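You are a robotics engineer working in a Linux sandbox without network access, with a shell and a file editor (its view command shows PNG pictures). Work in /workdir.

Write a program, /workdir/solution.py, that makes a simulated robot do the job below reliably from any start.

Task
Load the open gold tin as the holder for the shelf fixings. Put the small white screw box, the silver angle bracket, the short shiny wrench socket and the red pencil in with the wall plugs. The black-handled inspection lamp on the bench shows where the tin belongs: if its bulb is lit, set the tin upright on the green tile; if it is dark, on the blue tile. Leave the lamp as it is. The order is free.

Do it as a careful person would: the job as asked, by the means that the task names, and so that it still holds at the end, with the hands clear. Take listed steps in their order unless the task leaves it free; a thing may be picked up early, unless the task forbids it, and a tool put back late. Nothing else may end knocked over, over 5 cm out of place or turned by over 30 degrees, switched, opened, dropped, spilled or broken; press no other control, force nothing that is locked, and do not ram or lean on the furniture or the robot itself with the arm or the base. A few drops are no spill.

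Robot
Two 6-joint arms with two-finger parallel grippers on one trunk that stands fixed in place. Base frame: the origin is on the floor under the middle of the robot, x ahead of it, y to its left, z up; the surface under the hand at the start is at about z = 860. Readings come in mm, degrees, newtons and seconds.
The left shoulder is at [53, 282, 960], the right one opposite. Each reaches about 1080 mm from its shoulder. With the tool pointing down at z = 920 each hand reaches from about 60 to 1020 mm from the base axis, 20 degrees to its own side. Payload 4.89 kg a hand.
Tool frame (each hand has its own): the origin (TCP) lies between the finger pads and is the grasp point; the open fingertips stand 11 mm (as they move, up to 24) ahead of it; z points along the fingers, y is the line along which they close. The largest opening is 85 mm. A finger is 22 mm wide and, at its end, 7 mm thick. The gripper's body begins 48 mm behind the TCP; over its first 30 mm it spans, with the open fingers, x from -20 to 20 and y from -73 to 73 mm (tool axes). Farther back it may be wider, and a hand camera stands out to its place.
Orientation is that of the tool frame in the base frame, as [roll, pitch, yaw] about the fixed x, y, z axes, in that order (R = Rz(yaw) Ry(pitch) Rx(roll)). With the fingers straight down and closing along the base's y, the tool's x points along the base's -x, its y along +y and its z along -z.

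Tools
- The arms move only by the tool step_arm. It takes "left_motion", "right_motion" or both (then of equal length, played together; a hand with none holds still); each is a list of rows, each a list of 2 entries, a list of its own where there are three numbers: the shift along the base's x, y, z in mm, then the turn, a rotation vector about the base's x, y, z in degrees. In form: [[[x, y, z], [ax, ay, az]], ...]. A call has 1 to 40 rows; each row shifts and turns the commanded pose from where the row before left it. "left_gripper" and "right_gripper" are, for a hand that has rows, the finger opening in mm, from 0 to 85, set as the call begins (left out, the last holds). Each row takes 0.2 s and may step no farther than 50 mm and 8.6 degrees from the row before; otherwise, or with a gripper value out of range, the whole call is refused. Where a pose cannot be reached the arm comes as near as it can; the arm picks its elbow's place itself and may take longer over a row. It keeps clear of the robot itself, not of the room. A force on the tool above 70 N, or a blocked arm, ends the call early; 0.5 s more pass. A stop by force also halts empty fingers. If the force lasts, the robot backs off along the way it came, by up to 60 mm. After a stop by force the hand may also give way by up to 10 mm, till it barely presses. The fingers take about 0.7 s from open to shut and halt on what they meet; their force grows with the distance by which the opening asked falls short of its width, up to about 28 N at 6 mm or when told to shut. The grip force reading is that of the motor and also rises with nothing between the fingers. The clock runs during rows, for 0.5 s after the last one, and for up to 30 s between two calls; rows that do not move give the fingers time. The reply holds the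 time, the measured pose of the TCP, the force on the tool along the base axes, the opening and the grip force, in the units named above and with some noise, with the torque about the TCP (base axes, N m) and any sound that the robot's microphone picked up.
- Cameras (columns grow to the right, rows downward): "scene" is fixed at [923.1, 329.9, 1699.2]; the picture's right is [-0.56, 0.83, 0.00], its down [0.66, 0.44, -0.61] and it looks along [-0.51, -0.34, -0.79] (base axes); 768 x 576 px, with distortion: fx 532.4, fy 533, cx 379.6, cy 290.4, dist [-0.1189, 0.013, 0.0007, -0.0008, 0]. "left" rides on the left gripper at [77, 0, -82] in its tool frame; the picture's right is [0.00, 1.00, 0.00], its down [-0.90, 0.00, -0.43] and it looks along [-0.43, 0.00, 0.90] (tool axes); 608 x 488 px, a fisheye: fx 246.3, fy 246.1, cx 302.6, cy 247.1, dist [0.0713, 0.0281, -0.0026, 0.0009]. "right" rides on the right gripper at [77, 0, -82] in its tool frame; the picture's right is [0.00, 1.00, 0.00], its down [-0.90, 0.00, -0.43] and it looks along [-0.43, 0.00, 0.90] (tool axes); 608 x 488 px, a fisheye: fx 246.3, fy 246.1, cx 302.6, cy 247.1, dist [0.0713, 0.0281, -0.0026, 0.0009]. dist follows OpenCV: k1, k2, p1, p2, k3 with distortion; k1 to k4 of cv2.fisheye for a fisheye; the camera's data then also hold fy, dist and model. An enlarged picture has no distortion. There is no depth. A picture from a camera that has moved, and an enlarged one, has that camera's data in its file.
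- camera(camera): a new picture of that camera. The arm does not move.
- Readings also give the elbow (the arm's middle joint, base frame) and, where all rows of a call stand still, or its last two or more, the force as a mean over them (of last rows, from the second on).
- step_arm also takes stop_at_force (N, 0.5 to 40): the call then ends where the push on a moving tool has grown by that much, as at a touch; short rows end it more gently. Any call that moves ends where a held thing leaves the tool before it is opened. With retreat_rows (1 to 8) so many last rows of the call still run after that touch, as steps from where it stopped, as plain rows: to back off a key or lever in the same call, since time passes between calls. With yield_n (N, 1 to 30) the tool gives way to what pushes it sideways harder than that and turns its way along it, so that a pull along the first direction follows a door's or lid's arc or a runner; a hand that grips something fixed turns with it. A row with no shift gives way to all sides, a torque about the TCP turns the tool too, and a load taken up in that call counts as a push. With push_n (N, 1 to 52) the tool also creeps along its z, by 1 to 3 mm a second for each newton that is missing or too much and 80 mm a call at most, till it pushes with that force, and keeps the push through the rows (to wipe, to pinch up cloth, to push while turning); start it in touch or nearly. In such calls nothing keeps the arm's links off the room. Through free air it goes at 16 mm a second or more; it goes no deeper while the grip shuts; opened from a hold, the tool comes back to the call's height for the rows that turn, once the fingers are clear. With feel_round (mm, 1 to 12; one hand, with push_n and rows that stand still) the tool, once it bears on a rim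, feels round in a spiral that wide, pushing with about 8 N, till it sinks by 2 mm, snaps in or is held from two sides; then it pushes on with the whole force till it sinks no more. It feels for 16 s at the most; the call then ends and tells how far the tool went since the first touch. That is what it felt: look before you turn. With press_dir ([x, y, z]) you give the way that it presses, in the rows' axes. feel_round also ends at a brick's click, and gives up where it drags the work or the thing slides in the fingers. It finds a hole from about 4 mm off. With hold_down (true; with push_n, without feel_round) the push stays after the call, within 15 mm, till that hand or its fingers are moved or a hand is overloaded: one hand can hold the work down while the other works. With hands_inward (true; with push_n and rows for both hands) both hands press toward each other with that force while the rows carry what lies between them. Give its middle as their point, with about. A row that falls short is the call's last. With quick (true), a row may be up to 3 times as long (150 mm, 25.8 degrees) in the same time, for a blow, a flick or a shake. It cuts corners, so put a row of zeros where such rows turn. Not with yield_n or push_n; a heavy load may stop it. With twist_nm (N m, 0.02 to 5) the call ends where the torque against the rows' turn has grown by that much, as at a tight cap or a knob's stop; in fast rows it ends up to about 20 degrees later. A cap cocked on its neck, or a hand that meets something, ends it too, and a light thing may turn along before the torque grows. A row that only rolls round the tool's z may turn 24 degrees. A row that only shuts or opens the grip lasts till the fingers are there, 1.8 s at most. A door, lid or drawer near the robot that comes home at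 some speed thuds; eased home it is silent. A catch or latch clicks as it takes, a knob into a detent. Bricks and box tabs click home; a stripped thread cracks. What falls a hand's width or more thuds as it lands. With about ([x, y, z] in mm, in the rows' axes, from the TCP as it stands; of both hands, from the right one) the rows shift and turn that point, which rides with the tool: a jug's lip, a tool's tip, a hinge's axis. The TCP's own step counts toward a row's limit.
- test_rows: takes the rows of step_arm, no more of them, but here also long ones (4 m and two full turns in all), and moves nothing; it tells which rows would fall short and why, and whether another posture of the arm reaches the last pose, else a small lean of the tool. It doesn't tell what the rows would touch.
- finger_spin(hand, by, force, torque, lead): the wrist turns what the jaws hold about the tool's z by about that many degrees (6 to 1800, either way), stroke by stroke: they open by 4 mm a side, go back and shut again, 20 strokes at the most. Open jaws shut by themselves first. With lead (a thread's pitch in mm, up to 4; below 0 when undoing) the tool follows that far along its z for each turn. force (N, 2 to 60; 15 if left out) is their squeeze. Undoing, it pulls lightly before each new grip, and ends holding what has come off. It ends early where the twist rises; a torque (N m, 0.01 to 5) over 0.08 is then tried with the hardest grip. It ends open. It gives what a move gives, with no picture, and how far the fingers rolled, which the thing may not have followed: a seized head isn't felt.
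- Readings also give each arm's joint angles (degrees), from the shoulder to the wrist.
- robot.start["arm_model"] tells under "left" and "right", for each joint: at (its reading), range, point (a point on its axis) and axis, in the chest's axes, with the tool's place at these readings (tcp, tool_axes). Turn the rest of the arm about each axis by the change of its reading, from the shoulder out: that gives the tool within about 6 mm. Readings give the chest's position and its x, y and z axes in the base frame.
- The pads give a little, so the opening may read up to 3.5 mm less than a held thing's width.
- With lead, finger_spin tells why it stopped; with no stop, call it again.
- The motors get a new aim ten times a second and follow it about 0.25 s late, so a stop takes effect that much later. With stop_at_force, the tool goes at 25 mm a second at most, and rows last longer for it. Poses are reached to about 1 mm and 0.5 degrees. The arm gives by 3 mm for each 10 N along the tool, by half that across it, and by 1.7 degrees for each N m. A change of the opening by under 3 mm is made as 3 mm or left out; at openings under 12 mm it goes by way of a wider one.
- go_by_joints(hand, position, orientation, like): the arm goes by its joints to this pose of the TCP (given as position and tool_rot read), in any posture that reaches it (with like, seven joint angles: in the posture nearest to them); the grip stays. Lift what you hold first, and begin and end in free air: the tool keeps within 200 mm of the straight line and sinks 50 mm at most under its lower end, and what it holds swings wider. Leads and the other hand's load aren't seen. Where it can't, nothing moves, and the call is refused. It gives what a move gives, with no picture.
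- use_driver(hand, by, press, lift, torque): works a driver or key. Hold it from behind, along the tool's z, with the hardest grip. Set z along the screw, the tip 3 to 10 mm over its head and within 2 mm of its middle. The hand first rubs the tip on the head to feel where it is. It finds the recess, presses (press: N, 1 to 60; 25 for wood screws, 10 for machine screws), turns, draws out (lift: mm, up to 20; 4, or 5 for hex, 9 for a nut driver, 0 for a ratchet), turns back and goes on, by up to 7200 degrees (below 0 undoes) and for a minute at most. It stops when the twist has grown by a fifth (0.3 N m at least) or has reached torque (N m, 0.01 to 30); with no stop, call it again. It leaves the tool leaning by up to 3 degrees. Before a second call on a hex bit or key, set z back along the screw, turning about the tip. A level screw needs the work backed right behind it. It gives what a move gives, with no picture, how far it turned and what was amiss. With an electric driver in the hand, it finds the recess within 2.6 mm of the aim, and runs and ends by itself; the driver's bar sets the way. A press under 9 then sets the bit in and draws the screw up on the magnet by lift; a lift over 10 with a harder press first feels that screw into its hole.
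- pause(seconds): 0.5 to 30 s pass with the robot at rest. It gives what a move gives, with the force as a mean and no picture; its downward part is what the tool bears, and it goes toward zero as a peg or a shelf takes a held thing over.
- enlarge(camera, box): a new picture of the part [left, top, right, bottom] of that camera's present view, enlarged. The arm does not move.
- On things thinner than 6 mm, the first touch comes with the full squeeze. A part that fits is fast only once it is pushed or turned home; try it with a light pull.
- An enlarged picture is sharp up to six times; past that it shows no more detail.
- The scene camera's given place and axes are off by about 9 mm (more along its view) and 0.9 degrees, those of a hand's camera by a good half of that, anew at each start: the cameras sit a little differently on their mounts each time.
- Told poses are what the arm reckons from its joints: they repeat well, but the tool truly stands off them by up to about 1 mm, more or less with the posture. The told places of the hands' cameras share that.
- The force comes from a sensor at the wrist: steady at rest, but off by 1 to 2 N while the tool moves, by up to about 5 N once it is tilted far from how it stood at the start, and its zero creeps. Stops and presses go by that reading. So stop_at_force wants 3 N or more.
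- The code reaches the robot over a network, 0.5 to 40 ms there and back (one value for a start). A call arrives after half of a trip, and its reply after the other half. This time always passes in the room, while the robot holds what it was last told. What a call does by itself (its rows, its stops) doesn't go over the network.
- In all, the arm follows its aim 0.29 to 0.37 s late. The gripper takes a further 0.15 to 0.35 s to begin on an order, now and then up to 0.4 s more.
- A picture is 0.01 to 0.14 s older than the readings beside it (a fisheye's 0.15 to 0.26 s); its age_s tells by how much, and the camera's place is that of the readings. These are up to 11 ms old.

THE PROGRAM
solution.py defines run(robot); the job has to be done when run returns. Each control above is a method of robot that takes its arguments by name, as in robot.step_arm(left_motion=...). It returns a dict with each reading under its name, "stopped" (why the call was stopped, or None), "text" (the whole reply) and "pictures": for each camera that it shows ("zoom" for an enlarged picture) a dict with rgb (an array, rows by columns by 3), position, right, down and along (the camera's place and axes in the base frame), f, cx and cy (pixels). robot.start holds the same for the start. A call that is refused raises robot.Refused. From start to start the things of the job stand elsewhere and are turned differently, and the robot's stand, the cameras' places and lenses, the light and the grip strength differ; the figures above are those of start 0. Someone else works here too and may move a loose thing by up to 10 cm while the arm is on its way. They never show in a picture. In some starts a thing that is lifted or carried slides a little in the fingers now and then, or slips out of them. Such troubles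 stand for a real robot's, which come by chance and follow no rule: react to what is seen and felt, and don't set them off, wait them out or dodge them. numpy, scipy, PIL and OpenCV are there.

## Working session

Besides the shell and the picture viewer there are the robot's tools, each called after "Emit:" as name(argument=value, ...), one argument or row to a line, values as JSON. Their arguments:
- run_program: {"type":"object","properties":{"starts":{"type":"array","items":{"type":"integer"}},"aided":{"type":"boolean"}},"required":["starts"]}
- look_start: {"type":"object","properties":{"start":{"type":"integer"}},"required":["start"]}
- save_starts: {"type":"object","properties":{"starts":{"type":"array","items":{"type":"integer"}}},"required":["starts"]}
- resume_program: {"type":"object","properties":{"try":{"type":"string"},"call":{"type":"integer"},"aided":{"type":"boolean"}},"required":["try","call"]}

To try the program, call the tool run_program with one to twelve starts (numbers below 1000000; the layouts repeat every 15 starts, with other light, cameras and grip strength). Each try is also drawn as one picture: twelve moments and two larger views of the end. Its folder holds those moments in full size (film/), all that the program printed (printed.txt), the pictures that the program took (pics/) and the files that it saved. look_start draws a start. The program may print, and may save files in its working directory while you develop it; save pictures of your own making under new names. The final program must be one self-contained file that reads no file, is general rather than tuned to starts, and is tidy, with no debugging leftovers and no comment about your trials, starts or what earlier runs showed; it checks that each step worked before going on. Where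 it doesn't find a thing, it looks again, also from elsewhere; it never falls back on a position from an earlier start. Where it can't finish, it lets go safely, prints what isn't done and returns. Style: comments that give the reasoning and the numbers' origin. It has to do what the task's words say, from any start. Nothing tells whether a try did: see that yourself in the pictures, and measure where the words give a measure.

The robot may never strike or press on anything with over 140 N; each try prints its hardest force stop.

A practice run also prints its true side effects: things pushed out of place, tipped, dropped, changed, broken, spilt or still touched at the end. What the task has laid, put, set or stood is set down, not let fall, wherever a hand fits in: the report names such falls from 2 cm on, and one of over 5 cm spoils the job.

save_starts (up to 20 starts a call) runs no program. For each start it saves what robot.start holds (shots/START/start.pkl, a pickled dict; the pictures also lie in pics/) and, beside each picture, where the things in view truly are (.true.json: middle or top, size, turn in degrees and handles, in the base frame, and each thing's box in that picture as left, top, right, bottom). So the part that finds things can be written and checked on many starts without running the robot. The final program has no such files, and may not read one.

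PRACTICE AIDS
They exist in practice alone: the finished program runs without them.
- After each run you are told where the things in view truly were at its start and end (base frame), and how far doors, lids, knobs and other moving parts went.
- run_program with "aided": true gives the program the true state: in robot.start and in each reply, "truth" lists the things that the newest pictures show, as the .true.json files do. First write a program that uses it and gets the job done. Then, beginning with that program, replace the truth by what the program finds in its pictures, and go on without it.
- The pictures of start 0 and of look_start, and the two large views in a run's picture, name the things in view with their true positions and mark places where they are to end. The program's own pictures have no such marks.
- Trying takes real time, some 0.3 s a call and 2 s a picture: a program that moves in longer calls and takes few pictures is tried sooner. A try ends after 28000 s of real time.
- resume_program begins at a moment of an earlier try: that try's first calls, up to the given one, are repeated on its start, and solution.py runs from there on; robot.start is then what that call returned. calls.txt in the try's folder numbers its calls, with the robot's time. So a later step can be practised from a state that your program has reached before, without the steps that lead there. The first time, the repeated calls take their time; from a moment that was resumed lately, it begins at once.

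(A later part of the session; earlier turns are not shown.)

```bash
def plan_place(held, hand, heading_now, opening, tin, contents, view, failed):
    """The place and heading of the TCP that set a held thing into the tin. `held` is
    its pose in the hand's frame, `opening` that of the fingers as they let go, `view`
    the last look into the tin, `failed` the places where it came to rest too high."""
    grid = Grid(tin.xy + rectangle(400, 400), 1)
    floor = grid.cover([tin.xy + unit(tin.yaw) * tin_outline(TIN_HALF - TIN_SHEET)])
    wall = [Obstacle(grid, ~floor, tin.lift + TIN_HEIGHT)]
    others = [Obstacle.of(pose, 2) for pose in contents.values()]
    thing = held.placed(held.shape.points)
    points = np.concatenate([thing, hand_points(opening)])
    sole = flat(thing[thing[:, 2] < held.lift + 14])
    height = tin.lift + TIN_SHEET - held.lift
    # A thing too wide to stand between the wall plugs comes to rest on them.
    small = held.shape.radius < 32
    height += 0 if small else 6
    middles = tin.xy + unit(tin.yaw) * lattice(66, 3)
    options = []
    for heading in tin.yaw - held.yaw + np.arange(0, 360, 15):
        xy = middles - unit(heading) * held.xy
        value = (1.5 * worth(clearance(wall, points, xy, heading, height) - 2, 6 if held.shape.radius < 50 else 20)
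                 + worth(clearance(others, points, xy, heading, height), 5)
                 - abs(wrap(heading - heading_now)) / 120
                 - 1000 * ~wrist_allows(hand, xy, heading)
                 - 15 * sum(ramp(abs(middles - place), 35, 15) for place in failed))
        if held.shape.radius < 50:  # keep to the side, to leave room for the rest
            value += abs(middles - tin.xy) / 20
        if small:  # on a wall plug it would topple
            value -= 25 * share_of("red", [view], xy[:, None] + unit(heading) * sole, tin.lift + 8)
        options.append((value.max(), xy[value.argmax()], heading))
    return max(options, key=lambda option: option[0])[1:]


E
cat > 4_job.py <<'E'
# ---------------------------------------------------------------- the arms

LOOK_HEIGHT = 185    # of the TCP, to look and to travel: the fingers pass over all in the work area
CAMERA_BEHIND = 77   # the camera's distance from the tool's axis, from the task
PARKED = {"left": 400 + 480j, "right": 400 - 480j}  # before its own shoulder, out of the other's way
PARK_HEIGHT = 290
STILL = [[0, 0, 0], [0, 0, 0]]


class Setback(Exception):
    """A step did not work, and may be tried again."""


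class Slipped(Setback):
    """The held thing left the fingers."""


class Arm:
    """One arm. Its heading is the way from its camera to its fingers, seen from above."""

    def __init__(self, robot, side):
        self.robot, self.side = robot, side
        self.mount = np.zeros(6)
        self.holding = False
        self.read(robot.start)

    def read(self, reply):
        position = np.array(reply[self.side + "_position"])
        self.xy, self.height = flat(position), position[2] - BENCH
        self.frame = (Rotation.from_euler("xyz", reply[self.side + "_tool_rot"], degrees=True)
                      * Rotation.from_euler("y", 180, degrees=True))
        self.heading, self.tilt, _ = self.frame.as_euler("ZYX", degrees=True)
        self.width = reply[self.side + "_width"]
        self.force = np.array(reply[self.side + "_ft_force"])

    def step(self, rows, opening=None, **options):
        """Play rows; true if the call was stopped early."""
        if opening is not None:
            options[self.side + "_gripper"] = float(min(opening, 85))
        reply = self.robot.step_arm(**{self.side + "_motion": rows}, **options)
        self.read(reply)
        # Empty fingers shut to 0; the thinnest thing held is 2.5 mm.
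        if self.holding and (self.width < 1 or "left the tool" in (reply["stopped"] or "")):
            self.holding = False
            raise Slipped("it slipped out of the fingers")
        return bool(reply["stopped"])

    def rows_to(self, xy, height, heading, tilt, pace):
        """A straight line, turning the way round that the last joint allows."""
        start, end = (arm_bearing(self.side, place) + wrap(angle - arm_bearing(self.side, place))
                      for place, angle in ((self.xy, self.heading), (xy, heading)))
        shift = spatial(xy - self.xy, height - self.height)
        count = 1 + int(max(np.linalg.norm(shift) / pace, np.hypot(end - start, tilt - self.tilt) / 7.5))
        angles = np.linspace([start, self.tilt], [end, tilt], count + 1)[1:]
        frames = [self.frame, *Rotation.from_euler("ZY", angles, degrees=True)]
        return [[(shift / count).tolist(), (after * before.inv()).as_rotvec(degrees=True).tolist()]
                for before, after in zip(frames, frames[1:])]

    def move(self, xy, height, heading=None, tilt=0, opening=None, touch=None):
        """Go there. With `touch` (N) the move is slow and ends at that force, which is
        told by returning true; otherwise not arriving is a setback."""
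        heading = self.heading if heading is None else heading
        pace = 10 if touch else 28 if self.holding else 45  # mm a row
        # Two still rows let the arm, which lags by a third of a second, settle for a picture.
        rows = self.rows_to(xy, height, heading, tilt, pace) + [STILL] * 2
        options = {"stop_at_force": touch} if touch else {}
        stopped = any(self.step(rows[i:i + 40], opening, **options) for i in range(0, len(rows), 40))
        if stopped and touch:
            return True
        if np.hypot(abs(self.xy - xy), self.height - height) > 6 or abs(wrap(self.heading - heading)) > 4:
            raise Setback(f"the {self.side} arm could not get there")
        return False

    def grip(self):
        self.step([STILL], opening=0)
        self.holding = self.width >= 1

    def release(self, opening):
        self.holding = False
        self.step([STILL], opening=opening)

    def rise(self):
        if self.height < LOOK_HEIGHT - 10:
            self.step(self.rows_to(self.xy, LOOK_HEIGHT, self.heading, 0, 30))

    def park(self):
        if abs(self.xy - PARKED[self.side]) > 20:
            self.rise()
            self.move(PARKED[self.side], PARK_HEIGHT, 0)

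    def within_reach(self, xy):
        """The nearest place at which this arm can hold its hand at looking height."""
        offset = xy - ARM_BASE[self.side]
        return ARM_BASE[self.side] + offset / abs(offset) * np.clip(abs(offset), 260, 840)

    def blocks(self):
        return [self.frame.apply(block) + spatial(self.xy, self.height) for block in hand_blocks(self.width)]

    def camera(self):
        return Camera(self.robot.camera(camera=self.side)["pictures"][self.side], self.mount)

    def enlarged(self, camera, points):
        """An enlarged picture of these points; `camera` is a picture from the present pose."""
        pixels = camera.project(points)
        low = np.clip(pixels.min(0), 0, camera.size - 61)
        high = np.clip(pixels.max(0), low + 60, camera.size - 1)
        reply = self.robot.enlarge(camera=self.side, box=[int(value) for value in (*low, *high)])
        return Camera(reply["pictures"]["zoom"], self.mount)


# ---------------------------------------------------------------- the job

# The pencil needs the tin's whole diagonal and the box most of one half, so they go first.
FIXINGS = ("pencil", "screw box", "socket", "bracket")
TILES = ("green tile", "blue tile")

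# Place, height and heading of each survey picture. Together they cover what the arms can
# reach of the bench; the two turned ones of each hand are needed for the calibration.
SURVEY = {
    "left": ((690 + 180j, 270, 0), (420 + 200j, 270, 0), (500 + 200j, 220, 80), (500 + 50j, 220, -80)),
    "right": ((570 - 230j, 300, 0), (380 - 250j, 270, 0), (430 - 300j, 220, -80), (430 - 130j, 220, 80))}

LIKELY = 0.35  # a score from afar that is worth a close look
SURE = 0.45    # from close by the right thing scores 0.55 to 0.95, and others about 0.3 at most


class Job:
    def __init__(self, robot):
        self.robot = robot
        self.arms = {side: Arm(robot, side) for side in ("left", "right")}
        self.front = 0        # x of the bench's front edge
        self.overview = []    # the views of the last survey
        self.tall = []        # obstacles that reach the hand's body
        self.known = {}       # last seen poses of what stands on the bench
        self.contents = {}    # poses of what has been put into the tin
        self.fallen = {}      # where things were last held that may now lie any way up
        self.tin_view = None  # the last look into the tin with an empty hand
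        self.tile = None      # name of the tile that the lamp asks for
        self.delivered = False

    # ---- looking

    def take(self, side):
        """Give the bench to one arm."""
        for arm in self.arms.values():
            if arm.side != side:
                arm.park()
        return self.arms[side]

    def arm_for(self, *places):
        return self.take(min(self.arms, key=lambda side: strain(side, places)))

    def view(self, arm):
        return View(arm.camera(), arm.blocks(), self.front)

    def tour(self, side, offset=0):
        arm = self.take(side)
        arm.rise()
        views = []
        for xy, height, heading in SURVEY[side]:
            arm.move(xy + offset, height, heading, opening=85)
            views.append(self.view(arm))
        return views

    def first_survey(self):
        first = {side: View(Camera(self.robot.start["pictures"][side], arm.mount), arm.blocks(), 0)
                 for side, arm in self.arms.items() if side in self.robot.start.get("pictures", {})}
        views = []
        for side, arm in self.arms.items():
            tour = self.tour(side)
            arm.mount = calibrate(tour + [first[side]] if side in first else tour)
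            views += [View(Camera(view.camera.picture, arm.mount), view.hand, 0) for view in tour]
        self.front = bench_front(views)
        self.overview = [View(view.camera, view.hand, self.front) for view in views]
        # Large things first: what they hide must not count against the small ones.
        for name in ("tin", "lamp", *TILES, "screw box", "pencil", "socket", "bracket"):
            for pose in self.sightings(name, self.overview)[:1]:
                self.known[name] = pose
        self.tall = [power_tools(self.overview)]

    def survey_again(self, offset):
        self.overview = self.tour("left", offset) + self.tour("right", offset)

    def others(self, name, names=None):
        return [pose for key, pose in self.known.items() if key != name and (names is None or key in names)]

    def sightings(self, name, views, centre=550, span=550, least=LIKELY):
        """Poses of a thing in these views, within `span` of `centre`, the best first."""
        views = [view.without(self.others(name, ("tin", "lamp"))) for view in views]
        tiles = self.others(name, TILES)
        poses = []
        for shape in SHAPES[name] if name in self.fallen else SHAPES[name][:1]:
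            spots = centre + lattice(span, 1.5 * shape.slack)
            spots = spots[(spots.real > self.front - 10) & (spots.real < self.front + 650)]  # the bench is 750 deep
            poses += search(shape, views, spots, keep=6 if shape.colour == "steel" else 3)
        for i, pose in enumerate(poses):
            if name not in TILES and any(abs(spatial((pose.xy - tile.xy) / unit(tile.yaw), 0)).max() < 75 for tile in tiles):
                poses[i] = pose = refine(replace(pose, lift=TILE_HEIGHT), views, 4)
            if pose.shape.colour == "steel":
                pose.score -= 0.7 * max(0, crowding(pose, views, tiles) - 0.1)
        return sorted((pose for pose in poses if pose.score > least), key=lambda pose: -pose.score)

    def look_over(self, arm, xy):
        """A view with the camera over this place."""
        arm.rise()
        arm.move(arm.within_reach(xy + CAMERA_BEHIND), LOOK_HEIGHT, 0, opening=85)
        return self.view(arm)

    def look_closely(self, name, xy, goal):
        """Seek a thing around xy from above: (arm, pose, view), or None."""
        # From straight above, the upright leg of the bracket would hardly show.
        aside = -45 if SHAPES[name][0].colour == "steel" else 0
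        for _ in range(3):
            arm = self.arm_for(xy, goal)
            view = self.look_over(arm, xy + aside)
            # It may have been moved by 100 mm, or have bounced.
            poses = self.sightings(name, [view], xy, 220 if name in self.fallen else 150, 0.25)
            if not poses:
                return None
            xy, offset = poses[0].xy, abs(poses[0].xy - xy)
            if offset < 35:
                break
        if name in FIXINGS:
            surroundings = spatial(xy + (poses[0].shape.radius * 0.6 + 55) * circle(12), 15)
            view = View(arm.enlarged(view.camera, surroundings), arm.blocks(), self.front)
            poses = self.sightings(name, [view], xy, 40)
        return (arm, poses[0], view) if poses and poses[0].score > SURE else None

    def find(self, name, goal=None):
        """Find a thing where it was last, else by new surveys. The arm that looks is the
        one best placed to take it on to `goal`."""
        last = self.known[name].xy if name in self.known else self.fallen.get(name)
        places = [] if last is None else [last]
        for offset in (0, -50 + 60j, None):
            for xy in places:
                found = self.look_closely(name, xy, xy if goal is None else goal)
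                if found:
                    self.remember(name, found[1])
                    return found
            if offset is not None:
                self.survey_again(offset)
                if name in FIXINGS:
                    self.fallen.setdefault(name, last)
                    for pose in self.sightings("tin", self.overview, least=SURE)[:1]:
                        self.remember("tin", pose)
                places = []
                for pose in self.sightings(name, self.overview):
                    if len(places) < 3 and all(abs(pose.xy - xy) > 60 for xy in places):
                        places.append(pose.xy)
        self.known.pop(name, None)
        raise Missing(f"the {name} is not to be seen")

    def remember(self, name, pose):
        before = self.known.get(name)
        if name == "tin" and before:
            turn = wrap(pose.yaw - before.yaw, 90)
            self.contents = {key: thing.carried(before.xy, pose.xy, turn, pose.lift - before.lift)
                             for key, thing in self.contents.items()}
        self.known[name] = pose

    def read_lamp(self):
        """Look at the bulb from the side, with the hand tilted so that it does not hide it."""
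        for heading in (0, -20, 20):
            if heading:
                self.survey_again(3j * heading)
            for lamp in self.sightings("lamp", self.overview)[:2]:
                stand = lamp.xy - 280 * unit(heading)
                arm = self.arm_for(stand)
                arm.move(arm.within_reach(stand), PARK_HEIGHT, heading, tilt=-35)
                around = spatial(lamp.xy + 110 * circle(8)[:, None], np.array([90, 280])).reshape(-1, 3)
                lit = bulb_is_lit(arm.enlarged(arm.camera(), around), lamp.xy)
                if lit is not None:
                    self.known["lamp"] = lamp
                    self.tile = "green tile" if lit else "blue tile"
                    print(f"The lamp is {'lit' if lit else 'dark'}: the tin belongs on the {self.tile}.")
                    return
        raise Missing("the lamp is not to be seen")

    def look_at_tin(self):
        self.tin_view = self.find("tin")[2]

    # ---- handling

    def solids(self, name):
        return self.tall + [Obstacle.of(pose) for pose in self.others(name)]

    def reach_down(self, arm, name, grasp, failed):
        """Lower the open fingers around a thing, looking once more from just above it."""
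        pose = self.known[name]
        above = max(pose.lift + pose.shape.height + 40, 115)
        arm.move(grasp.xy, max(above, 150), grasp.heading, opening=max(grasp.opening, 50))
        if arm.move(grasp.xy, above, grasp.heading, touch=8):
            failed.append(grasp)
            raise Setback("something is in the hand's way")
        view = self.view(arm).without(self.others(name, ("tin",)))
        now = refine(pose, [view], 3)
        if now.score < 0.3 or now.shift_from(pose) > 5:
            raise Setback("it is not where it was")
        arm.step([STILL], opening=grasp.opening)
        if arm.move(grasp.xy, grasp.height, grasp.heading, touch=6):
            if arm.height > grasp.height + 9:
                failed.append(grasp)
                raise Setback("the fingers met something on the way down")
            arm.move(arm.xy, arm.height + 0.5)
        arm.grip()
        # The box may lie with its 52 mm side across the fingers; the pads give a little.
        if not arm.holding or not 0.85 * grasp.width - 3.5 < arm.width < grasp.width + 4:
            failed.append(grasp)
            arm.release(grasp.opening)
            raise Setback("the fingers did not close on it")

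    def pick(self, name, failed):
        """Lift a fixing to where it clears the tin: (arm, its pose in the hand's frame)."""
        arm, pose, view = self.find(name, self.known["tin"].xy)
        grasp = plan_grasp(pose, arm.side, self.solids(name), clutter(view, self.known.values()), failed)
        self.reach_down(arm, name, grasp, failed)
        held = pose.carried(grasp.xy, 0, -grasp.heading, -arm.height)
        del self.known[name]
        arm.move(arm.xy, self.known["tin"].lift + TIN_HEIGHT + 22 - held.lift)
        return arm, held

    def put_in(self, name, arm, held):
        """Lower the held fixing into the tin until it rests, and let go."""
        opening = max(arm.width + 8, 13)
        failed = []
        for _ in range(6):
            tin = self.known["tin"]
            over = tin.lift + TIN_HEIGHT + 22 - held.lift
            xy, heading = plan_place(held, arm.side, arm.heading, opening, tin, self.contents, self.tin_view, failed)
            arm.move(xy, over, heading)
            view = self.view(arm).without([held.carried(0, arm.xy, arm.heading, arm.height)])
            seen = self.sightings("tin", [view], tin.xy, 150)
            if not seen:
                raise Setback("the tin is not where it was")
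            self.remember("tin", seen[0])
            if seen[0].shift_from(tin) > 6:
                self.tin_view = view
                continue
            on_floor = tin.lift + TIN_SHEET - held.lift
            arm.move(xy + (seen[0].xy - tin.xy) / 2, on_floor - 1, heading, touch=4)
            # Wall plugs with the pencil on them are 18 mm high. Any higher, it is perched.
            if arm.height < on_floor + 22:
                arm.release(opening)
                self.contents[name] = held.carried(0, arm.xy, arm.heading, arm.height)
                return
            failed.append(xy + unit(heading) * held.xy)
            arm.move(arm.xy, over)
        raise Setback("no free place was found in the tin")

    def load(self, name, failed):
        arm, held = self.pick(name, failed)
        self.put_in(name, arm, held)
        laid = self.contents.pop(name)
        self.fallen[name] = laid.xy
        self.look_at_tin()
        tin = self.known["tin"]
        if abs(laid.xy - tin.xy) > TIN_HALF - 8:
            raise Setback("the tin was moved away under it")
        self.contents[name] = laid

    def deliver(self, failed):
        """Carry the tin by its wall and set it on the middle of the tile."""
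        _, tile, _ = self.find(self.tile, self.known["tin"].xy)
        arm, tin, _ = self.find("tin", tile.xy)
        grasp = plan_tin_grasp(tin, tile.xy, arm.side, self.contents, self.solids("tin"), failed)
        self.reach_down(arm, "tin", grasp, failed)
        carry = grasp.height - tin.lift + 42
        arm.move(grasp.xy, carry)
        self.view(arm)
        arm.move(grasp.xy + tile.xy - tin.xy, carry)
        self.view(arm)
        arm.move(arm.xy, carry - 42 + TILE_HEIGHT - 3, touch=9)
        arm.release(grasp.opening)
        self.remember("tin", tin.carried(grasp.xy, arm.xy, 0, TILE_HEIGHT))
        self.look_over(arm, tile.xy - 110)
        self.look_over(arm, tile.xy + 150j)
        self.delivered = True

    def recover(self):
        for arm in self.arms.values():
            if arm.holding:
                arm.move(arm.xy, 24, touch=5)
                arm.release(arm.width + 12)
            arm.rise()

    def attempt(self, name, action, tries):
        failed = []
        for _ in range(tries):
            try:
                return action(failed)
            except Setback as setback:
                print(f"{name}: {setback}.")
                if isinstance(setback, Slipped):
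                    self.fallen[name] = min(self.arms.values(), key=lambda arm: arm.height).xy
                self.recover()
                if isinstance(setback, Missing):
                    return

    def do(self):
        self.first_survey()
        self.read_lamp()
        self.look_at_tin()
        for name in FIXINGS:
            self.attempt(name, lambda failed: self.load(name, failed), 6)
        self.attempt("tin", self.deliver, 5)
        for arm in self.arms.values():
            arm.park()


class Missing(Setback):
    """A thing was not found, though it was sought everywhere."""


def run(robot):
    Job(robot).do()
E
cat > ../logger.py <<'E'


# ======== development logging (not part of the final program)
import os as _os, pickle as _pk, sys as _sys, time as _time, traceback as _tb
_T = {}
_LOG = []
_NAMES = {"box": "screw box"}
def _fmt(v):
    if isinstance(v, Pose):
        n = [k for k in SHAPES if v.shape in SHAPES[k]]; n = n[0] if n else "pencil"; t = _T.get(n)
        e = "" if not t else " E%.1f/%.0f/t%d" % (abs(v.xy - complex(*t["centre"][:2])), wrap(v.yaw - t["yaw"], v.shape.period), t["tilt"])
        return "<%s%s %.0f,%.0f y%.0f l%.0f s%.2f%s>" % (n, v.shape.tipped if any(v.shape.tipped) else "", v.xy.real, v.xy.imag, v.yaw, v.lift, v.score, e)
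    if isinstance(v, Grasp): return "G(%.0f,%.0f h%.0f z%.0f o%.0f room%.0f)" % (v.xy.real, v.xy.imag, wrap(v.heading), v.height, v.opening, v.room)
    if isinstance(v, (list, tuple)): return "[" + " ".join(_fmt(x) for x in v[:3]) + "]"
    if isinstance(v, complex) or getattr(v, "dtype", None) == complex and v.ndim == 0: return "%.0f,%.0f" % (v.real, v.imag)
    if isinstance(v, float): return "%.1f" % v
    if isinstance(v, np.ndarray): return str(v.round(2)) if v.size < 8 else "arr"
    if isinstance(v, Arm): return v.side
    if isinstance(v, (str, int, bool, type(None), np.bool_)): return str(v)
    return "."
class _Proxy:
    def __init__(s, r):
        s.r = r; s.start = r.start; s.Refused = r.Refused; s.last = r.start; s.n = 0; s.truth(r.start); s.job = None; s.hook = None
    def truth(s, r):
        for t in r.get("truth", []):
            n = t["name"].split()[-1]; n = _NAMES.get(n, n)
            if t["name"] == "wall tile": n = "green tile" if t["centre"][1] < 150 else "blue tile"
            if n in SHAPES: _T[n] = t
    def step_arm(s, **k):
        if s.hook: k = s.hook(s, k) or k
        old = dict(_T); r = s.last = s.r.step_arm(**k); s.n += 1; s.truth(r)
        h = "left" if "left_motion" in k else "right"; p = np.array(r[h + "_position"])
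        mv = ["%s%s y%.0f t%d" % (n[:6], (np.array(t["centre"]) - (p if r[h + "_grasp_force"] > 5 else 0)).round().astype(int).tolist(), t["yaw"], t["tilt"]) for n, t in _T.items() if n in old and np.abs(np.subtract(old[n]["centre"], t["centre"])).max() > 2]
        if any(m.startswith("tin") for m in mv): mv = [m for m in mv if m.startswith(("tin", "green", "blue"))]
        st = r["stopped"] or ""; st = "TOUCH" if "as was asked" in st else "LEFT" if "left the tool" in st else st
        print("    #%d %.0fs %s %.1f,%.1f z%.1f h%.0f F%s w%.1f g%.0f %s %s %s" % (s.n, r["t"], h[0], p[0], p[1], p[2] - 860, wrap(r[h + "_tool_rot"][2] - 180), r[h + "_ft_force"], r[h + "_width"], r[h + "_grasp_force"], st, r.get("heard", ""), " ".join(mv)))
        return r
    def pic(s, r, c):
        s.n += 1; s.truth(r); p = dict(list(r["pictures"].values())[0]); p["rgb"] = cv2.imencode(".png", p["rgb"])[1]
        _LOG.append((s.n, c, p, dict(_T), {k: v for k, v in s.last.items() if k not in ("pictures", "truth", "text")}, s.job.arms[c].mount if s.job and c != "scene" else None, s.job.front if s.job else 0))
        print("    #%d pic %s" % (s.n, list(r["pictures"])[0])); return r
    def camera(s, **k): return s.pic(s.r.camera(**k), k["camera"])
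    def enlarge(s, **k): return s.pic(s.r.enlarge(**k), k["camera"])
    def __getattr__(s, n):
        def call(**k):
            s.n += 1; return getattr(s.r, n)(**k)
        return call
def _trace(f, skip=0):
    def g(*a, **k):
        t = _time.process_time(); r = f(*a, **k)
        print("  %s(%s) -> %s %.0fs" % (f.__name__, _fmt(a[skip]) if len(a) > skip else "", _fmt(r), _time.process_time() - t)); return r
    return g
for _n in ("calibrate", "bench_front", "bulb_is_lit", "plan_grasp", "plan_place", "plan_tin_grasp", "plan_drag", "plan_route", "pose_in_hand"):
    if _n in globals(): globals()[_n] = _trace(globals()[_n])
for _n in ("sightings", "still_there", "tile_now"):
    if hasattr(Job, _n): setattr(Job, _n, _trace(getattr(Job, _n), 1))
_refine = refine
def refine(*a, **k):
    r = _refine(*a, **k)
    if _sys._getframe(1).f_code.co_name not in ("search", "sightings", "<listcomp>", "<genexpr>", "pose_in_hand", "tile_now", "settled"): print("  refine in", _sys._getframe(1).f_code.co_name, _fmt(r), "shift %.1f" % r.shift_from(a[0]))
    return r
_run, _init = run, Job.__init__
def _init2(self, robot):
    _init(self, robot); robot.job = self
Job.__init__ = _init2
def _before(proxy): pass
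def run(robot):
    out = _sys.stdout; _sys.stdout = open("out.txt", "w", buffering=1)
    try:
        p = _Proxy(robot); _before(p); _run(p)
    except Exception: print(_tb.format_exc())
    finally:
        _pk.dump(_LOG, open("log.pkl", "wb")); _sys.stdout = out
        print("".join(l for l in open("out.txt") if not l.startswith("  "))[-700:])
E
cd ..; cat > build.sh <<'E'
#!/bin/sh
# build.sh [final | extra dev files...]
cd /workdir/dev; cat src/*.py > core.py
if [ "$1" = final ]; then cp core.py ../solution.py; else cat core.py logger.py "$@" > ../solution.py; fi
python3 -c "import core" 
E
chmod +x build.sh; ./build.sh; cat > t9.py <<'E'
import pickle,sys,time
from core import *
from data import load,RUNS,truths
import core
def mk(l,mount,front):
    tag,c,p,T,st=l
    R=Rotation.from_euler('xyz',st[c+'_tool_rot'],degrees=True).as_matrix()@np.diag([-1,1,-1])
    return View(Camera(p,mount),[b@R.T+st[c+'_position']-[0,0,860] for b in hand_blocks(st[c+'_width'])],front)
for run in RUNS[int(sys.argv[1])::2]:
    L,M=load(run); S=[l for l in L if l[0]=='survey']; T=truths(S[-1][3])
    j=Job.__new__(Job); j.known={}; j.fallen={}
    j.front=bench_front([mk(l,M[l[1]],0) for l in S]); V=[mk(l,M[l[1]],j.front) for l in S]; out=[]; t0=time.time()
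    for name in ("tin", "lamp", *TILES, "screw box", "pencil", "socket", "bracket","socket","bracket"):
        if name in j.known: j.fallen[name]=0
        F=j.sightings(name,V,least=0); j.known[name]=F[0]; t=T.get(name.split()[0 if 'tile' in name else -1])
        bad=[p for p in F if abs(p.xy-F[0].xy)>60]
        out.append('%s %.2f e%.1f%s'%(name[:3],F[0].score,abs(F[0].xy-complex(*t['centre'][:2])) if t else -1,'|%.2f@%d,%d'%(bad[0].score,bad[0].xy.real,bad[0].xy.imag) if bad and bad[0].score>.33 else ''))
    print(run[4:],j.front,' '.join(out),'%.0fs'%(time.time()-t0))
E
export OMP_NUM_THREADS=1 OPENBLAS_NUM_THREADS=1; python3 t9.py 0 > a.txt 2>&1 & python3 t9.py 1 > b.txt 2>&1; wait; cat a.txt b.txt
```

```text
/workdir/dev/core.py:500: RuntimeWarning: invalid value encountered in divide
  score = score + 0.5 * agreed / np.maximum(visible, 0.6 * whole)  # a mere scrap counts for less
/workdir/dev/core.py:501: RuntimeWarning: invalid value encountered in divide
  trust = (visible / whole) ** 2 / (view.cell * (1 + (abs(xy[near] - view.foot) / view.height) ** 2))
start0 296 tin 0.59 e2.2 lam 0.62 e6.5 gre 0.92 e0.4 blu 0.69 e2.0 scr 0.71 e0.8 pen 0.88 e0.0 soc 0.60 e1.1 bra 0.58 e2.0 soc 0.60 e1.1|0.37@605,485 bra 0.58 e2.0|0.52@381,425 6s
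start2 198 tin 0.60 e1.3 lam 0.59 e4.2 gre 0.98 e1.9 blu 0.78 e0.5 scr 0.78 e2.1|0.34@795,474 pen 0.87 e1.6 soc 0.59 e3.0 bra 0.54 e0.5 soc 0.59 e3.0 bra 0.54 e0.5|0.41@285,320 6s
start4 296 tin 0.66 e0.9 lam 0.67 e9.8 gre 0.74 e1.0 blu 0.71 e3.1 scr 0.82 e1.8 pen 0.79 e3.0 soc 0.71 e1.1 bra 0.69 e0.5|0.56@925,-421 soc 0.71 e1.1|0.40@607,536 bra 0.69 e0.5|0.56@925,-421 5s
start7 248 tin 0.71 e1.9 lam 0.57 e2.8 gre 0.86 e0.4 blu 0.71 e3.2 scr 0.85 e0.5|0.36@846,527 pen 0.71 e0.8 soc 0.66 e1.1 bra 0.64 e0.3 soc 0.66 e1.1|0.38@555,534 bra 0.64 e0.3|0.43@783,509 6s
start9 248 tin 0.67 e0.6 lam 0.63 e3.7 gre 0.97 e0.8 blu 0.78 e1.7 scr 0.82 e2.3 pen 0.87 e2.7 soc 0.63 e2.9 bra 0.66 e1.6 soc 0.63 e2.9|0.36@558,486 bra 0.66 e1.6|0.33@786,461 7s
start1 296 tin 0.68 e0.9 lam 0.68 e6.5 gre 0.87 e1.9 blu 0.87 e1.3 scr 0.86 e0.4 pen 0.78 e0.0 soc 0.66 e1.6 bra 0.83 e1.6 soc 0.66 e1.6|0.44@382,-254 bra 0.83 e1.6 6s
start3 298 tin 0.67 e0.6 lam 0.67 e5.1 gre 0.97 e0.7 blu 0.81 e1.5 scr 0.63 e2.5 pen 0.72 e2.0 soc 0.68 e0.7 bra 0.71 e1.3|0.58@940,8 soc 0.68 e0.7|0.55@933,2 bra 0.71 e1.3|0.58@940,8 5s
start5 248 tin 0.63 e1.7 lam 0.61 e2.5 gre 0.85 e1.7 blu 0.76 e1.2 scr 0.70 e0.9 pen 0.86 e0.5 soc 0.66 e0.0 bra 0.78 e0.5 soc 0.66 e0.0|0.42@302,-360 bra 0.78 e0.5|0.36@271,-527 6s
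start8 296 tin 0.60 e2.0 lam 0.65 e4.8 gre 0.89 e1.1 blu 0.83 e1.3 scr 0.93 e0.7 pen 0.69 e1.5 soc 0.64 e1.2 bra 0.68 e1.3 soc 0.64 e1.2|0.44@473,-335 bra 0.68 e1.3|0.39@834,458 6s
```

```bash
cd /workdir/dev; ls; cat build.sh; wc -l src/*.py logger.py; cat src/1_vision.py
```

```text
__pycache__
a.txt
aided1.py
b.txt
build.sh
cal0.npy
core.py
data.py
f.sh
geo.py
logger.py
m0.png
m1.png
m2.png
m3.png
mont.py
see.py
show.py
src
t1.py
t2.py
t3.py
t4.py
t5.py
t6.py
t7.py
t8.py
t9.py
tab.py
#!/bin/sh
# build.sh [final | extra dev files...]
cd /workdir/dev; cat src/*.py > core.py
if [ "$1" = final ]; then cp core.py ../solution.py; else cat core.py logger.py "$@" > ../solution.py; fi
python3 -c "import core" 
  325 src/1_vision.py
  240 src/2_shapes.py
  196 src/3_plan.py
  415 src/4_job.py
   74 logger.py
 1250 total
"""Load the gold tin with four fixings and set it on the tile that the lamp names.

Both hand cameras survey the bench and are calibrated on its grain. Things are found
by matching 3-D outlines of known size to the pictures. Each is looked at again from
close by, gripped where the fingers have most room, and lowered into the tin until it
touches. The tin is moved last, when the fixings no longer stand in its way.

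Lengths are in mm and angles in degrees. A place on the bench is the complex number
x + iy in the base frame; a height is measured from the bench top.
"""
import copy
import itertools
from dataclasses import dataclass, replace

import cv2
import numpy as np
from scipy.optimize import least_squares
from scipy.spatial.transform import Rotation

BENCH = 860.0       # z of the bench top, from the task
TIN_HALF = 84.0     # the tin is 168 across its flats, with 2 mm walls and floor
TIN_HEIGHT = 78.0
TIN_SHEET = 2.0
TILE_HEIGHT = 7.0
BULB_HEIGHT = 205.0  # middle of the bulb, which is 60 wide and 84 tall


# ---------------------------------------------------------------- small helpers

def unit(degrees):
    return np.exp(1j * np.radians(degrees))


def bearing(xy):
    return np.degrees(np.angle(xy))


def wrap(degrees, period=360):
    return (degrees + period / 2) % period - period / 2


def ramp(value, zero, one):
    """A soft threshold: 0 at `zero`, 1 at `one`."""
    return np.clip((value - zero) / (one - zero), 0, 1)


def blur(image, sigma):
    return cv2.GaussianBlur(image, (0, 0), sigma)


def flat(points):
    return points[..., 0] + 1j * points[..., 1]


def spatial(xy, height):
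    return np.stack(np.broadcast_arrays(np.real(xy), np.imag(xy), height), -1)


def circle(count):
    return unit(np.arange(count) * 360 / count)


def rectangle(length, width):
    return (np.array([1, -1, -1, 1]) * length + 1j * np.array([1, 1, -1, -1]) * width) / 2


def lattice(span, step):
    line = np.arange(-(span // step), span // step + 1) * step
    return (line[:, None] + 1j * line).ravel()


# ---------------------------------------------------------------- pictures

class Camera:
    """One hand-camera picture. `mount` corrects the told pose by a shift and a
    rotation vector, both in the camera's own axes."""

    def __init__(self, picture, mount):
        self.picture = picture
        told = Rotation.from_matrix(np.column_stack([picture[k] for k in ("right", "down", "along")]))
        self.axes = (told * Rotation.from_rotvec(mount[3:], degrees=True)).as_matrix()
        self.place = np.asarray(picture["position"]) + told.apply(mount[:3]) - [0, 0, BENCH]
        self.focal = np.array([picture["f"], picture.get("fy", picture["f"])])
        self.centre = np.array([picture["cx"], picture["cy"]])
        self.size = np.array(picture["rgb"].shape[1::-1])
        self.fisheye = picture.get("model") == "fisheye"  # enlarged pictures are not

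    def project(self, points):
        local = (points - self.place) @ self.axes
        if self.fisheye:
            radius = abs(flat(local)) + 1e-9
            angle = np.arctan2(radius, local[..., 2])
            scale = angle * np.polyval([*self.picture["dist"][::-1], 1], angle ** 2) / radius
        else:
            scale = 1 / np.maximum(local[..., 2], 1e-3)
        return local[..., :2] * scale[..., None] * self.focal + self.centre

    def on_bench(self, pixels):
        rays = (np.asarray(pixels, float) - self.centre) / self.focal
        if self.fisheye:
            rays = cv2.fisheye.undistortPoints(rays[:, None], np.eye(3), np.asarray(self.picture["dist"]))[:, 0]
        rays = np.column_stack([rays, np.ones(len(rays))]) @ self.axes.T
        return flat(self.place) + flat(rays) * self.place[2] / np.maximum(-rays[:, 2], 0.3)

    def sample(self, points):
        """The colours at a 2-D array of points, and which of them are in the picture."""
        pixels = self.project(points).astype(np.float32)
        shown = ((pixels > 2) & (pixels < self.size - 3)).all(-1)
        if self.fisheye:  # its image circle is as wide as the picture
            shown &= np.linalg.norm(pixels - self.centre, axis=-1) < 0.48 * self.size[0]
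        rgb = cv2.remap(self.picture["rgb"], pixels, None, cv2.INTER_LINEAR, borderMode=cv2.BORDER_REPLICATE)
        return rgb, shown


class Grid:
    """A raster over a part of the bench: rows run along x, columns along y."""

    def __init__(self, corners, cell):
        self.origin = corners.real.min() + 1j * corners.imag.min()
        self.cell = cell
        self.size = (int(np.ptp(corners.real) / cell) + 2, int(np.ptp(corners.imag) / cell) + 2)

    def places(self):
        rows, columns = np.indices(self.size)
        return self.origin + self.cell * (rows + 1j * columns)

    def index(self, xy):
        cells = (xy - self.origin) / self.cell + (0.5 + 0.5j)
        return (np.clip(cells.real, 0, self.size[0] - 1).astype(int),
                np.clip(cells.imag, 0, self.size[1] - 1).astype(int))

    def cover(self, point_sets, margin=0):
        """The cells within `margin` of the convex hull of any of the sets."""
        mask = np.zeros(self.size, np.uint8)
        for xy in point_sets:
            cells = (xy - self.origin) / self.cell
            hull = cv2.convexHull(np.column_stack([cells.imag, cells.real]).round().astype(np.int32))
            cv2.fillConvexPoly(mask, hull, 1)
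            cv2.polylines(mask, [hull], True, 1, 1 + int(2 * margin / self.cell))
        return mask > 0


def tones(rgb):
    """Log brightness, log red/green ("warm") and log green/blue ("yellow"). The two
    ratios hardly change with exposure or shade."""
    red, green, blue = cv2.split(np.log(blur(rgb.astype(np.float32), 0.7) + 6))
    return (red + green + blue) / 3, red - green, green - blue


def woody(warm, yellow):
    """The bench reads about 0.2 warm and 0.4 yellow, and less where it is overexposed."""
    return (warm > 0) & (warm < 0.36) & (yellow > 0.2) & (yellow < 0.55)


class View(Grid):
    """A picture laid out on the bench plane, as if the camera looked straight down.
    `hand` is the gripper that hides part of it; `front` is the x of the bench's edge."""

    def __init__(self, camera, hand, front):
        self.camera, self.hand, self.front = camera, hand, front
        self.foot, self.height = flat(camera.place), camera.place[2]
        if camera.fisheye:
            super().__init__(self.foot + self.height * rectangle(3, 3), self.height / camera.focal[0])
        else:
            corners = camera.on_bench(camera.size * [[0, 0], [0, 1], [1, 0], [1, 1]])
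            super().__init__(corners, max(np.ptp(corners.real), np.ptp(corners.imag)) / 700)
        self.rgb, self.seen = camera.sample(spatial(self.places(), 0))
        self.seen[[0, -1]] = self.seen[:, [0, -1]] = False  # where index() puts all that is outside
        self.seen &= ~self.silhouette(hand, 3 * self.cell)
        self.maps = {}

    def cast(self, xy, height):
        """Where a point above the bench appears."""
        return self.foot + (xy - self.foot) * self.height / np.maximum(self.height - height, 5)

    def near(self, xy):
        """Beyond about 52 degrees from straight down a picture is too smeared to use."""
        return abs(xy - self.foot) < 1.3 * self.height

    def silhouette(self, blocks, margin):
        return self.cover([self.cast(flat(block), block[:, 2]) for block in blocks], margin)

    def without(self, poses):
        """This view, with what these things hide counted as unseen."""
        view = copy.copy(self)
        view.seen = self.seen & ~self.silhouette([block for pose in poses for block in pose.blocks()], 3)
        return view

    def colour(self, name):
        """How much each cell looks like this material, from 0 to 255."""
        if name not in self.maps:
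            self.maps.update({key: (255 * share).astype(np.uint8) for key, share in self.materials().items()})
        return self.maps[name]

    def materials(self):
        # Typical (warm, yellow): gold (0.3, 1), red (1, 0.25), orange (0.5, 0.7),
        # green (-0.1, 0.17), blue (-0.25, -0.1), white and steel (0.1, 0.12).
        light, warm, yellow = tones(self.rgb)
        over_bench = self.places().real > self.front + 2
        wood = (self.seen & over_bench & woody(warm, yellow)).astype(np.float32)

        def of_wood_nearby(tone):
            total, weight = (cv2.resize(m, None, fx=1 / 8, fy=1 / 8, interpolation=cv2.INTER_AREA)
                             for m in (tone * wood, wood))
            total, weight = (blur(m, 3 / self.cell) + 0.02 * m.mean() + 1e-9 for m in (total, weight))
            return cv2.resize(total / weight, self.size[::-1])

        # Strong light bleaches the wood, so grey and dark are judged against the wood nearby.
        darker = of_wood_nearby(light) - light
        paler = of_wood_nearby(yellow) - yellow
        green = ramp(warm, 0.03, -0.04) * ramp(yellow, 0.04, 0.1)
        blue = ramp(warm, -0.02, -0.1) * ramp(yellow, 0.1, 0.02)
        # A tile's blurred border with the wood passes through grey: leave that out too.
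        plain = ramp(warm, 0.45, 0.35) * (1 - cv2.dilate(np.maximum(green, blue), np.ones((5, 5))))
        grey = ramp(paler, 0.04, 0.13) * plain
        dull = ramp(darker, 0.3, 0.7) * plain * ramp(yellow, 0.8, 0.6)
        return dict(
            gold=ramp(yellow, 0.55, 0.75), green=green, blue=blue,
            red=ramp(warm - yellow, 0.1, 0.4) * ramp(warm, 0.35, 0.55) * over_bench,
            white=grey * ramp(darker, 0.35, 0.1),
            steel=np.maximum(grey, dull) * over_bench,  # it mirrors the lights or the dark room
            black=ramp(darker, 0.5, 0.9) * ramp(yellow, 0.7, 0.55) * over_bench,
            wood=wood * (1 - grey) * ramp(darker, 0.9, 0.6) * ramp(light, 3.9, 4.2))

    def edges(self, slack):
        """Edge directions, spread over `slack` mm: complex numbers at twice the angle of
        the gradient, of length near 1 on a clear edge and near 0 on the wood's grain
        (whose gradient is about 0.01 a cell)."""
        sigma = 2 ** (max(round(2 * np.log2(0.5 * slack / self.cell)), -1) / 2)
        if sigma not in self.maps:
            doubled = power = 0
            for tone, weight in zip(tones(self.rgb), (1, 1.5, 1.5)):
                along_x, along_y = np.gradient(weight * tone)
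                doubled = doubled + (along_x + 1j * along_y) ** 2
                power = power + along_x ** 2 + along_y ** 2
            self.maps[sigma] = ((blur(doubled.real, sigma) + 1j * blur(doubled.imag, sigma))
                                / (blur(power, sigma) + 0.025 ** 2 / max(sigma, 1)))
        return self.maps[sigma]


def share_of(colour, views, xy, height=0):
    """The share of a material at places, over the views that see them and the last axis."""
    total = count = 0
    for view in views:
        cell = view.index(view.cast(xy, height))
        seen = view.seen[cell]
        total, count = total + (seen * view.colour(colour)[cell]).sum(-1) / 255, count + seen.sum(-1)
    return total / np.maximum(count, 1)


def bench_front(views):
    """The x at which the dark floor gives way to the bench."""
    xs = np.arange(100, 500, 2)
    wood = share_of("wood", views, xs[:, None] + 1j * np.arange(-400, 400, 10))
    return xs[np.argmin(np.cumsum(wood - 0.45))]


def grain_matches(first, second, reach):
    """Pixels of two views that show the same spot of wood, at most `reach` cells apart."""
    grid = Grid((first.foot + second.foot) / 2 + rectangle(560, 560), 1.4)
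    places = grid.places()
    grain, wood = [], True
    for view in (first, second):
        light, warm, yellow = tones(view.camera.sample(spatial(places, 0))[0])
        grain.append(blur(light, 0.7) - blur(light, 5))
        wood = wood & view.seen[view.index(places)] & woody(warm, yellow) & (light > 4.3)
    half = 10
    border = half + reach
    usable = cv2.erode(wood.astype(np.uint8), np.ones((2 * half + 5, 2 * half + 5), np.uint8))
    usable = np.pad(usable[border:-border, border:-border], border)
    marks = cv2.goodFeaturesToTrack(grain[0], 100, 0.005, 12, mask=usable, blockSize=7)
    pairs = []
    for j, i in [] if marks is None else marks[:, 0].astype(int):
        likeness = cv2.matchTemplate(grain[1][i - border:i + border + 1, j - border:j + border + 1],
                                     grain[0][i - half:i + half + 1, j - half:j + half + 1], cv2.TM_CCOEFF_NORMED)
        _, peak, _, (column, row) = cv2.minMaxLoc(likeness)
        if peak > 0.75 and 0 < row < 2 * reach and 0 < column < 2 * reach:
            fine = [(a - c) / (2 * (a + c - 2 * b) - 1e-9)  # the top of a parabola through the peak
                    for a, b, c in (likeness[row - 1:row + 2, column], likeness[row, column - 1:column + 2])]
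            shift = grid.cell * complex(row + fine[0] - reach, column + fine[1] - reach)
            pairs.append([places[i, j], places[i, j] + shift])
    pairs = np.array(pairs, complex).reshape(-1, 2)
    return [view.camera.project(spatial(pairs[:, k], 0)) for k, view in enumerate((first, second))]


def calibrate(views):
    """The mount error that makes one camera's views of the bench's grain coincide. The
    views must differ in place and in heading, or a part of the error stays hidden."""
    usual = np.array([5, 5, 5, 0.5, 0.5, 0.5])  # the task's figures, as a weak pull toward no error
    mount = np.zeros(6)
    for reach in (18, 4):
        pairs = [(a.camera.picture, b.camera.picture, *grain_matches(a, b, reach))
                 for a, b in itertools.combinations(views, 2)]

        def misfit(guess):
            gaps = [Camera(a, guess).on_bench(p) - Camera(b, guess).on_bench(q) for a, b, p, q in pairs if len(p)]
            # The pull is split into many small terms, which the robust loss does not flatten.
            return np.concatenate([gap.view(float) for gap in gaps] + [np.repeat(0.2 * guess / usual, 25)])

        mount = least_squares(misfit, mount, loss="soft_l1", f_scale=0.5).x
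        views = [View(Camera(view.camera.picture, mount), view.hand, view.front) for view in views]
    return mount


def bulb_is_lit(camera, lamp):
    """Judge the bulb in a side view of the lamp; None if the lamp's head is not there."""
    across = 1j * unit(bearing(lamp - flat(camera.place)))

    def patch(width, bottom, top):
        rgb, shown = camera.sample(spatial(lamp + across * np.arange(-width / 2, width / 2),
                                           np.arange(bottom, top)[:, None]))
        return rgb.min(-1) if shown.all() else None

    head = patch(44, BULB_HEIGHT - 80, BULB_HEIGHT - 62)
    bulb = patch(36, BULB_HEIGHT - 24, BULB_HEIGHT + 22)
    white = np.percentile(blur(camera.picture["rgb"], 1).max(-1), 99.7)
    if head is None or bulb is None or np.median(head) > 0.5 * white:
        return None
    # A lit bulb is at the camera's white in all channels, and evenly so. A dark one only
    # reflects the room: it is dimmer, and shaded toward its sides and underside. The
    # lowest quarter is left out for the wires of the cage.
    dim, bright = np.percentile(bulb, [25, 85])
    return bool(dim > 0.8 * white and dim > 0.91 * bright)
```

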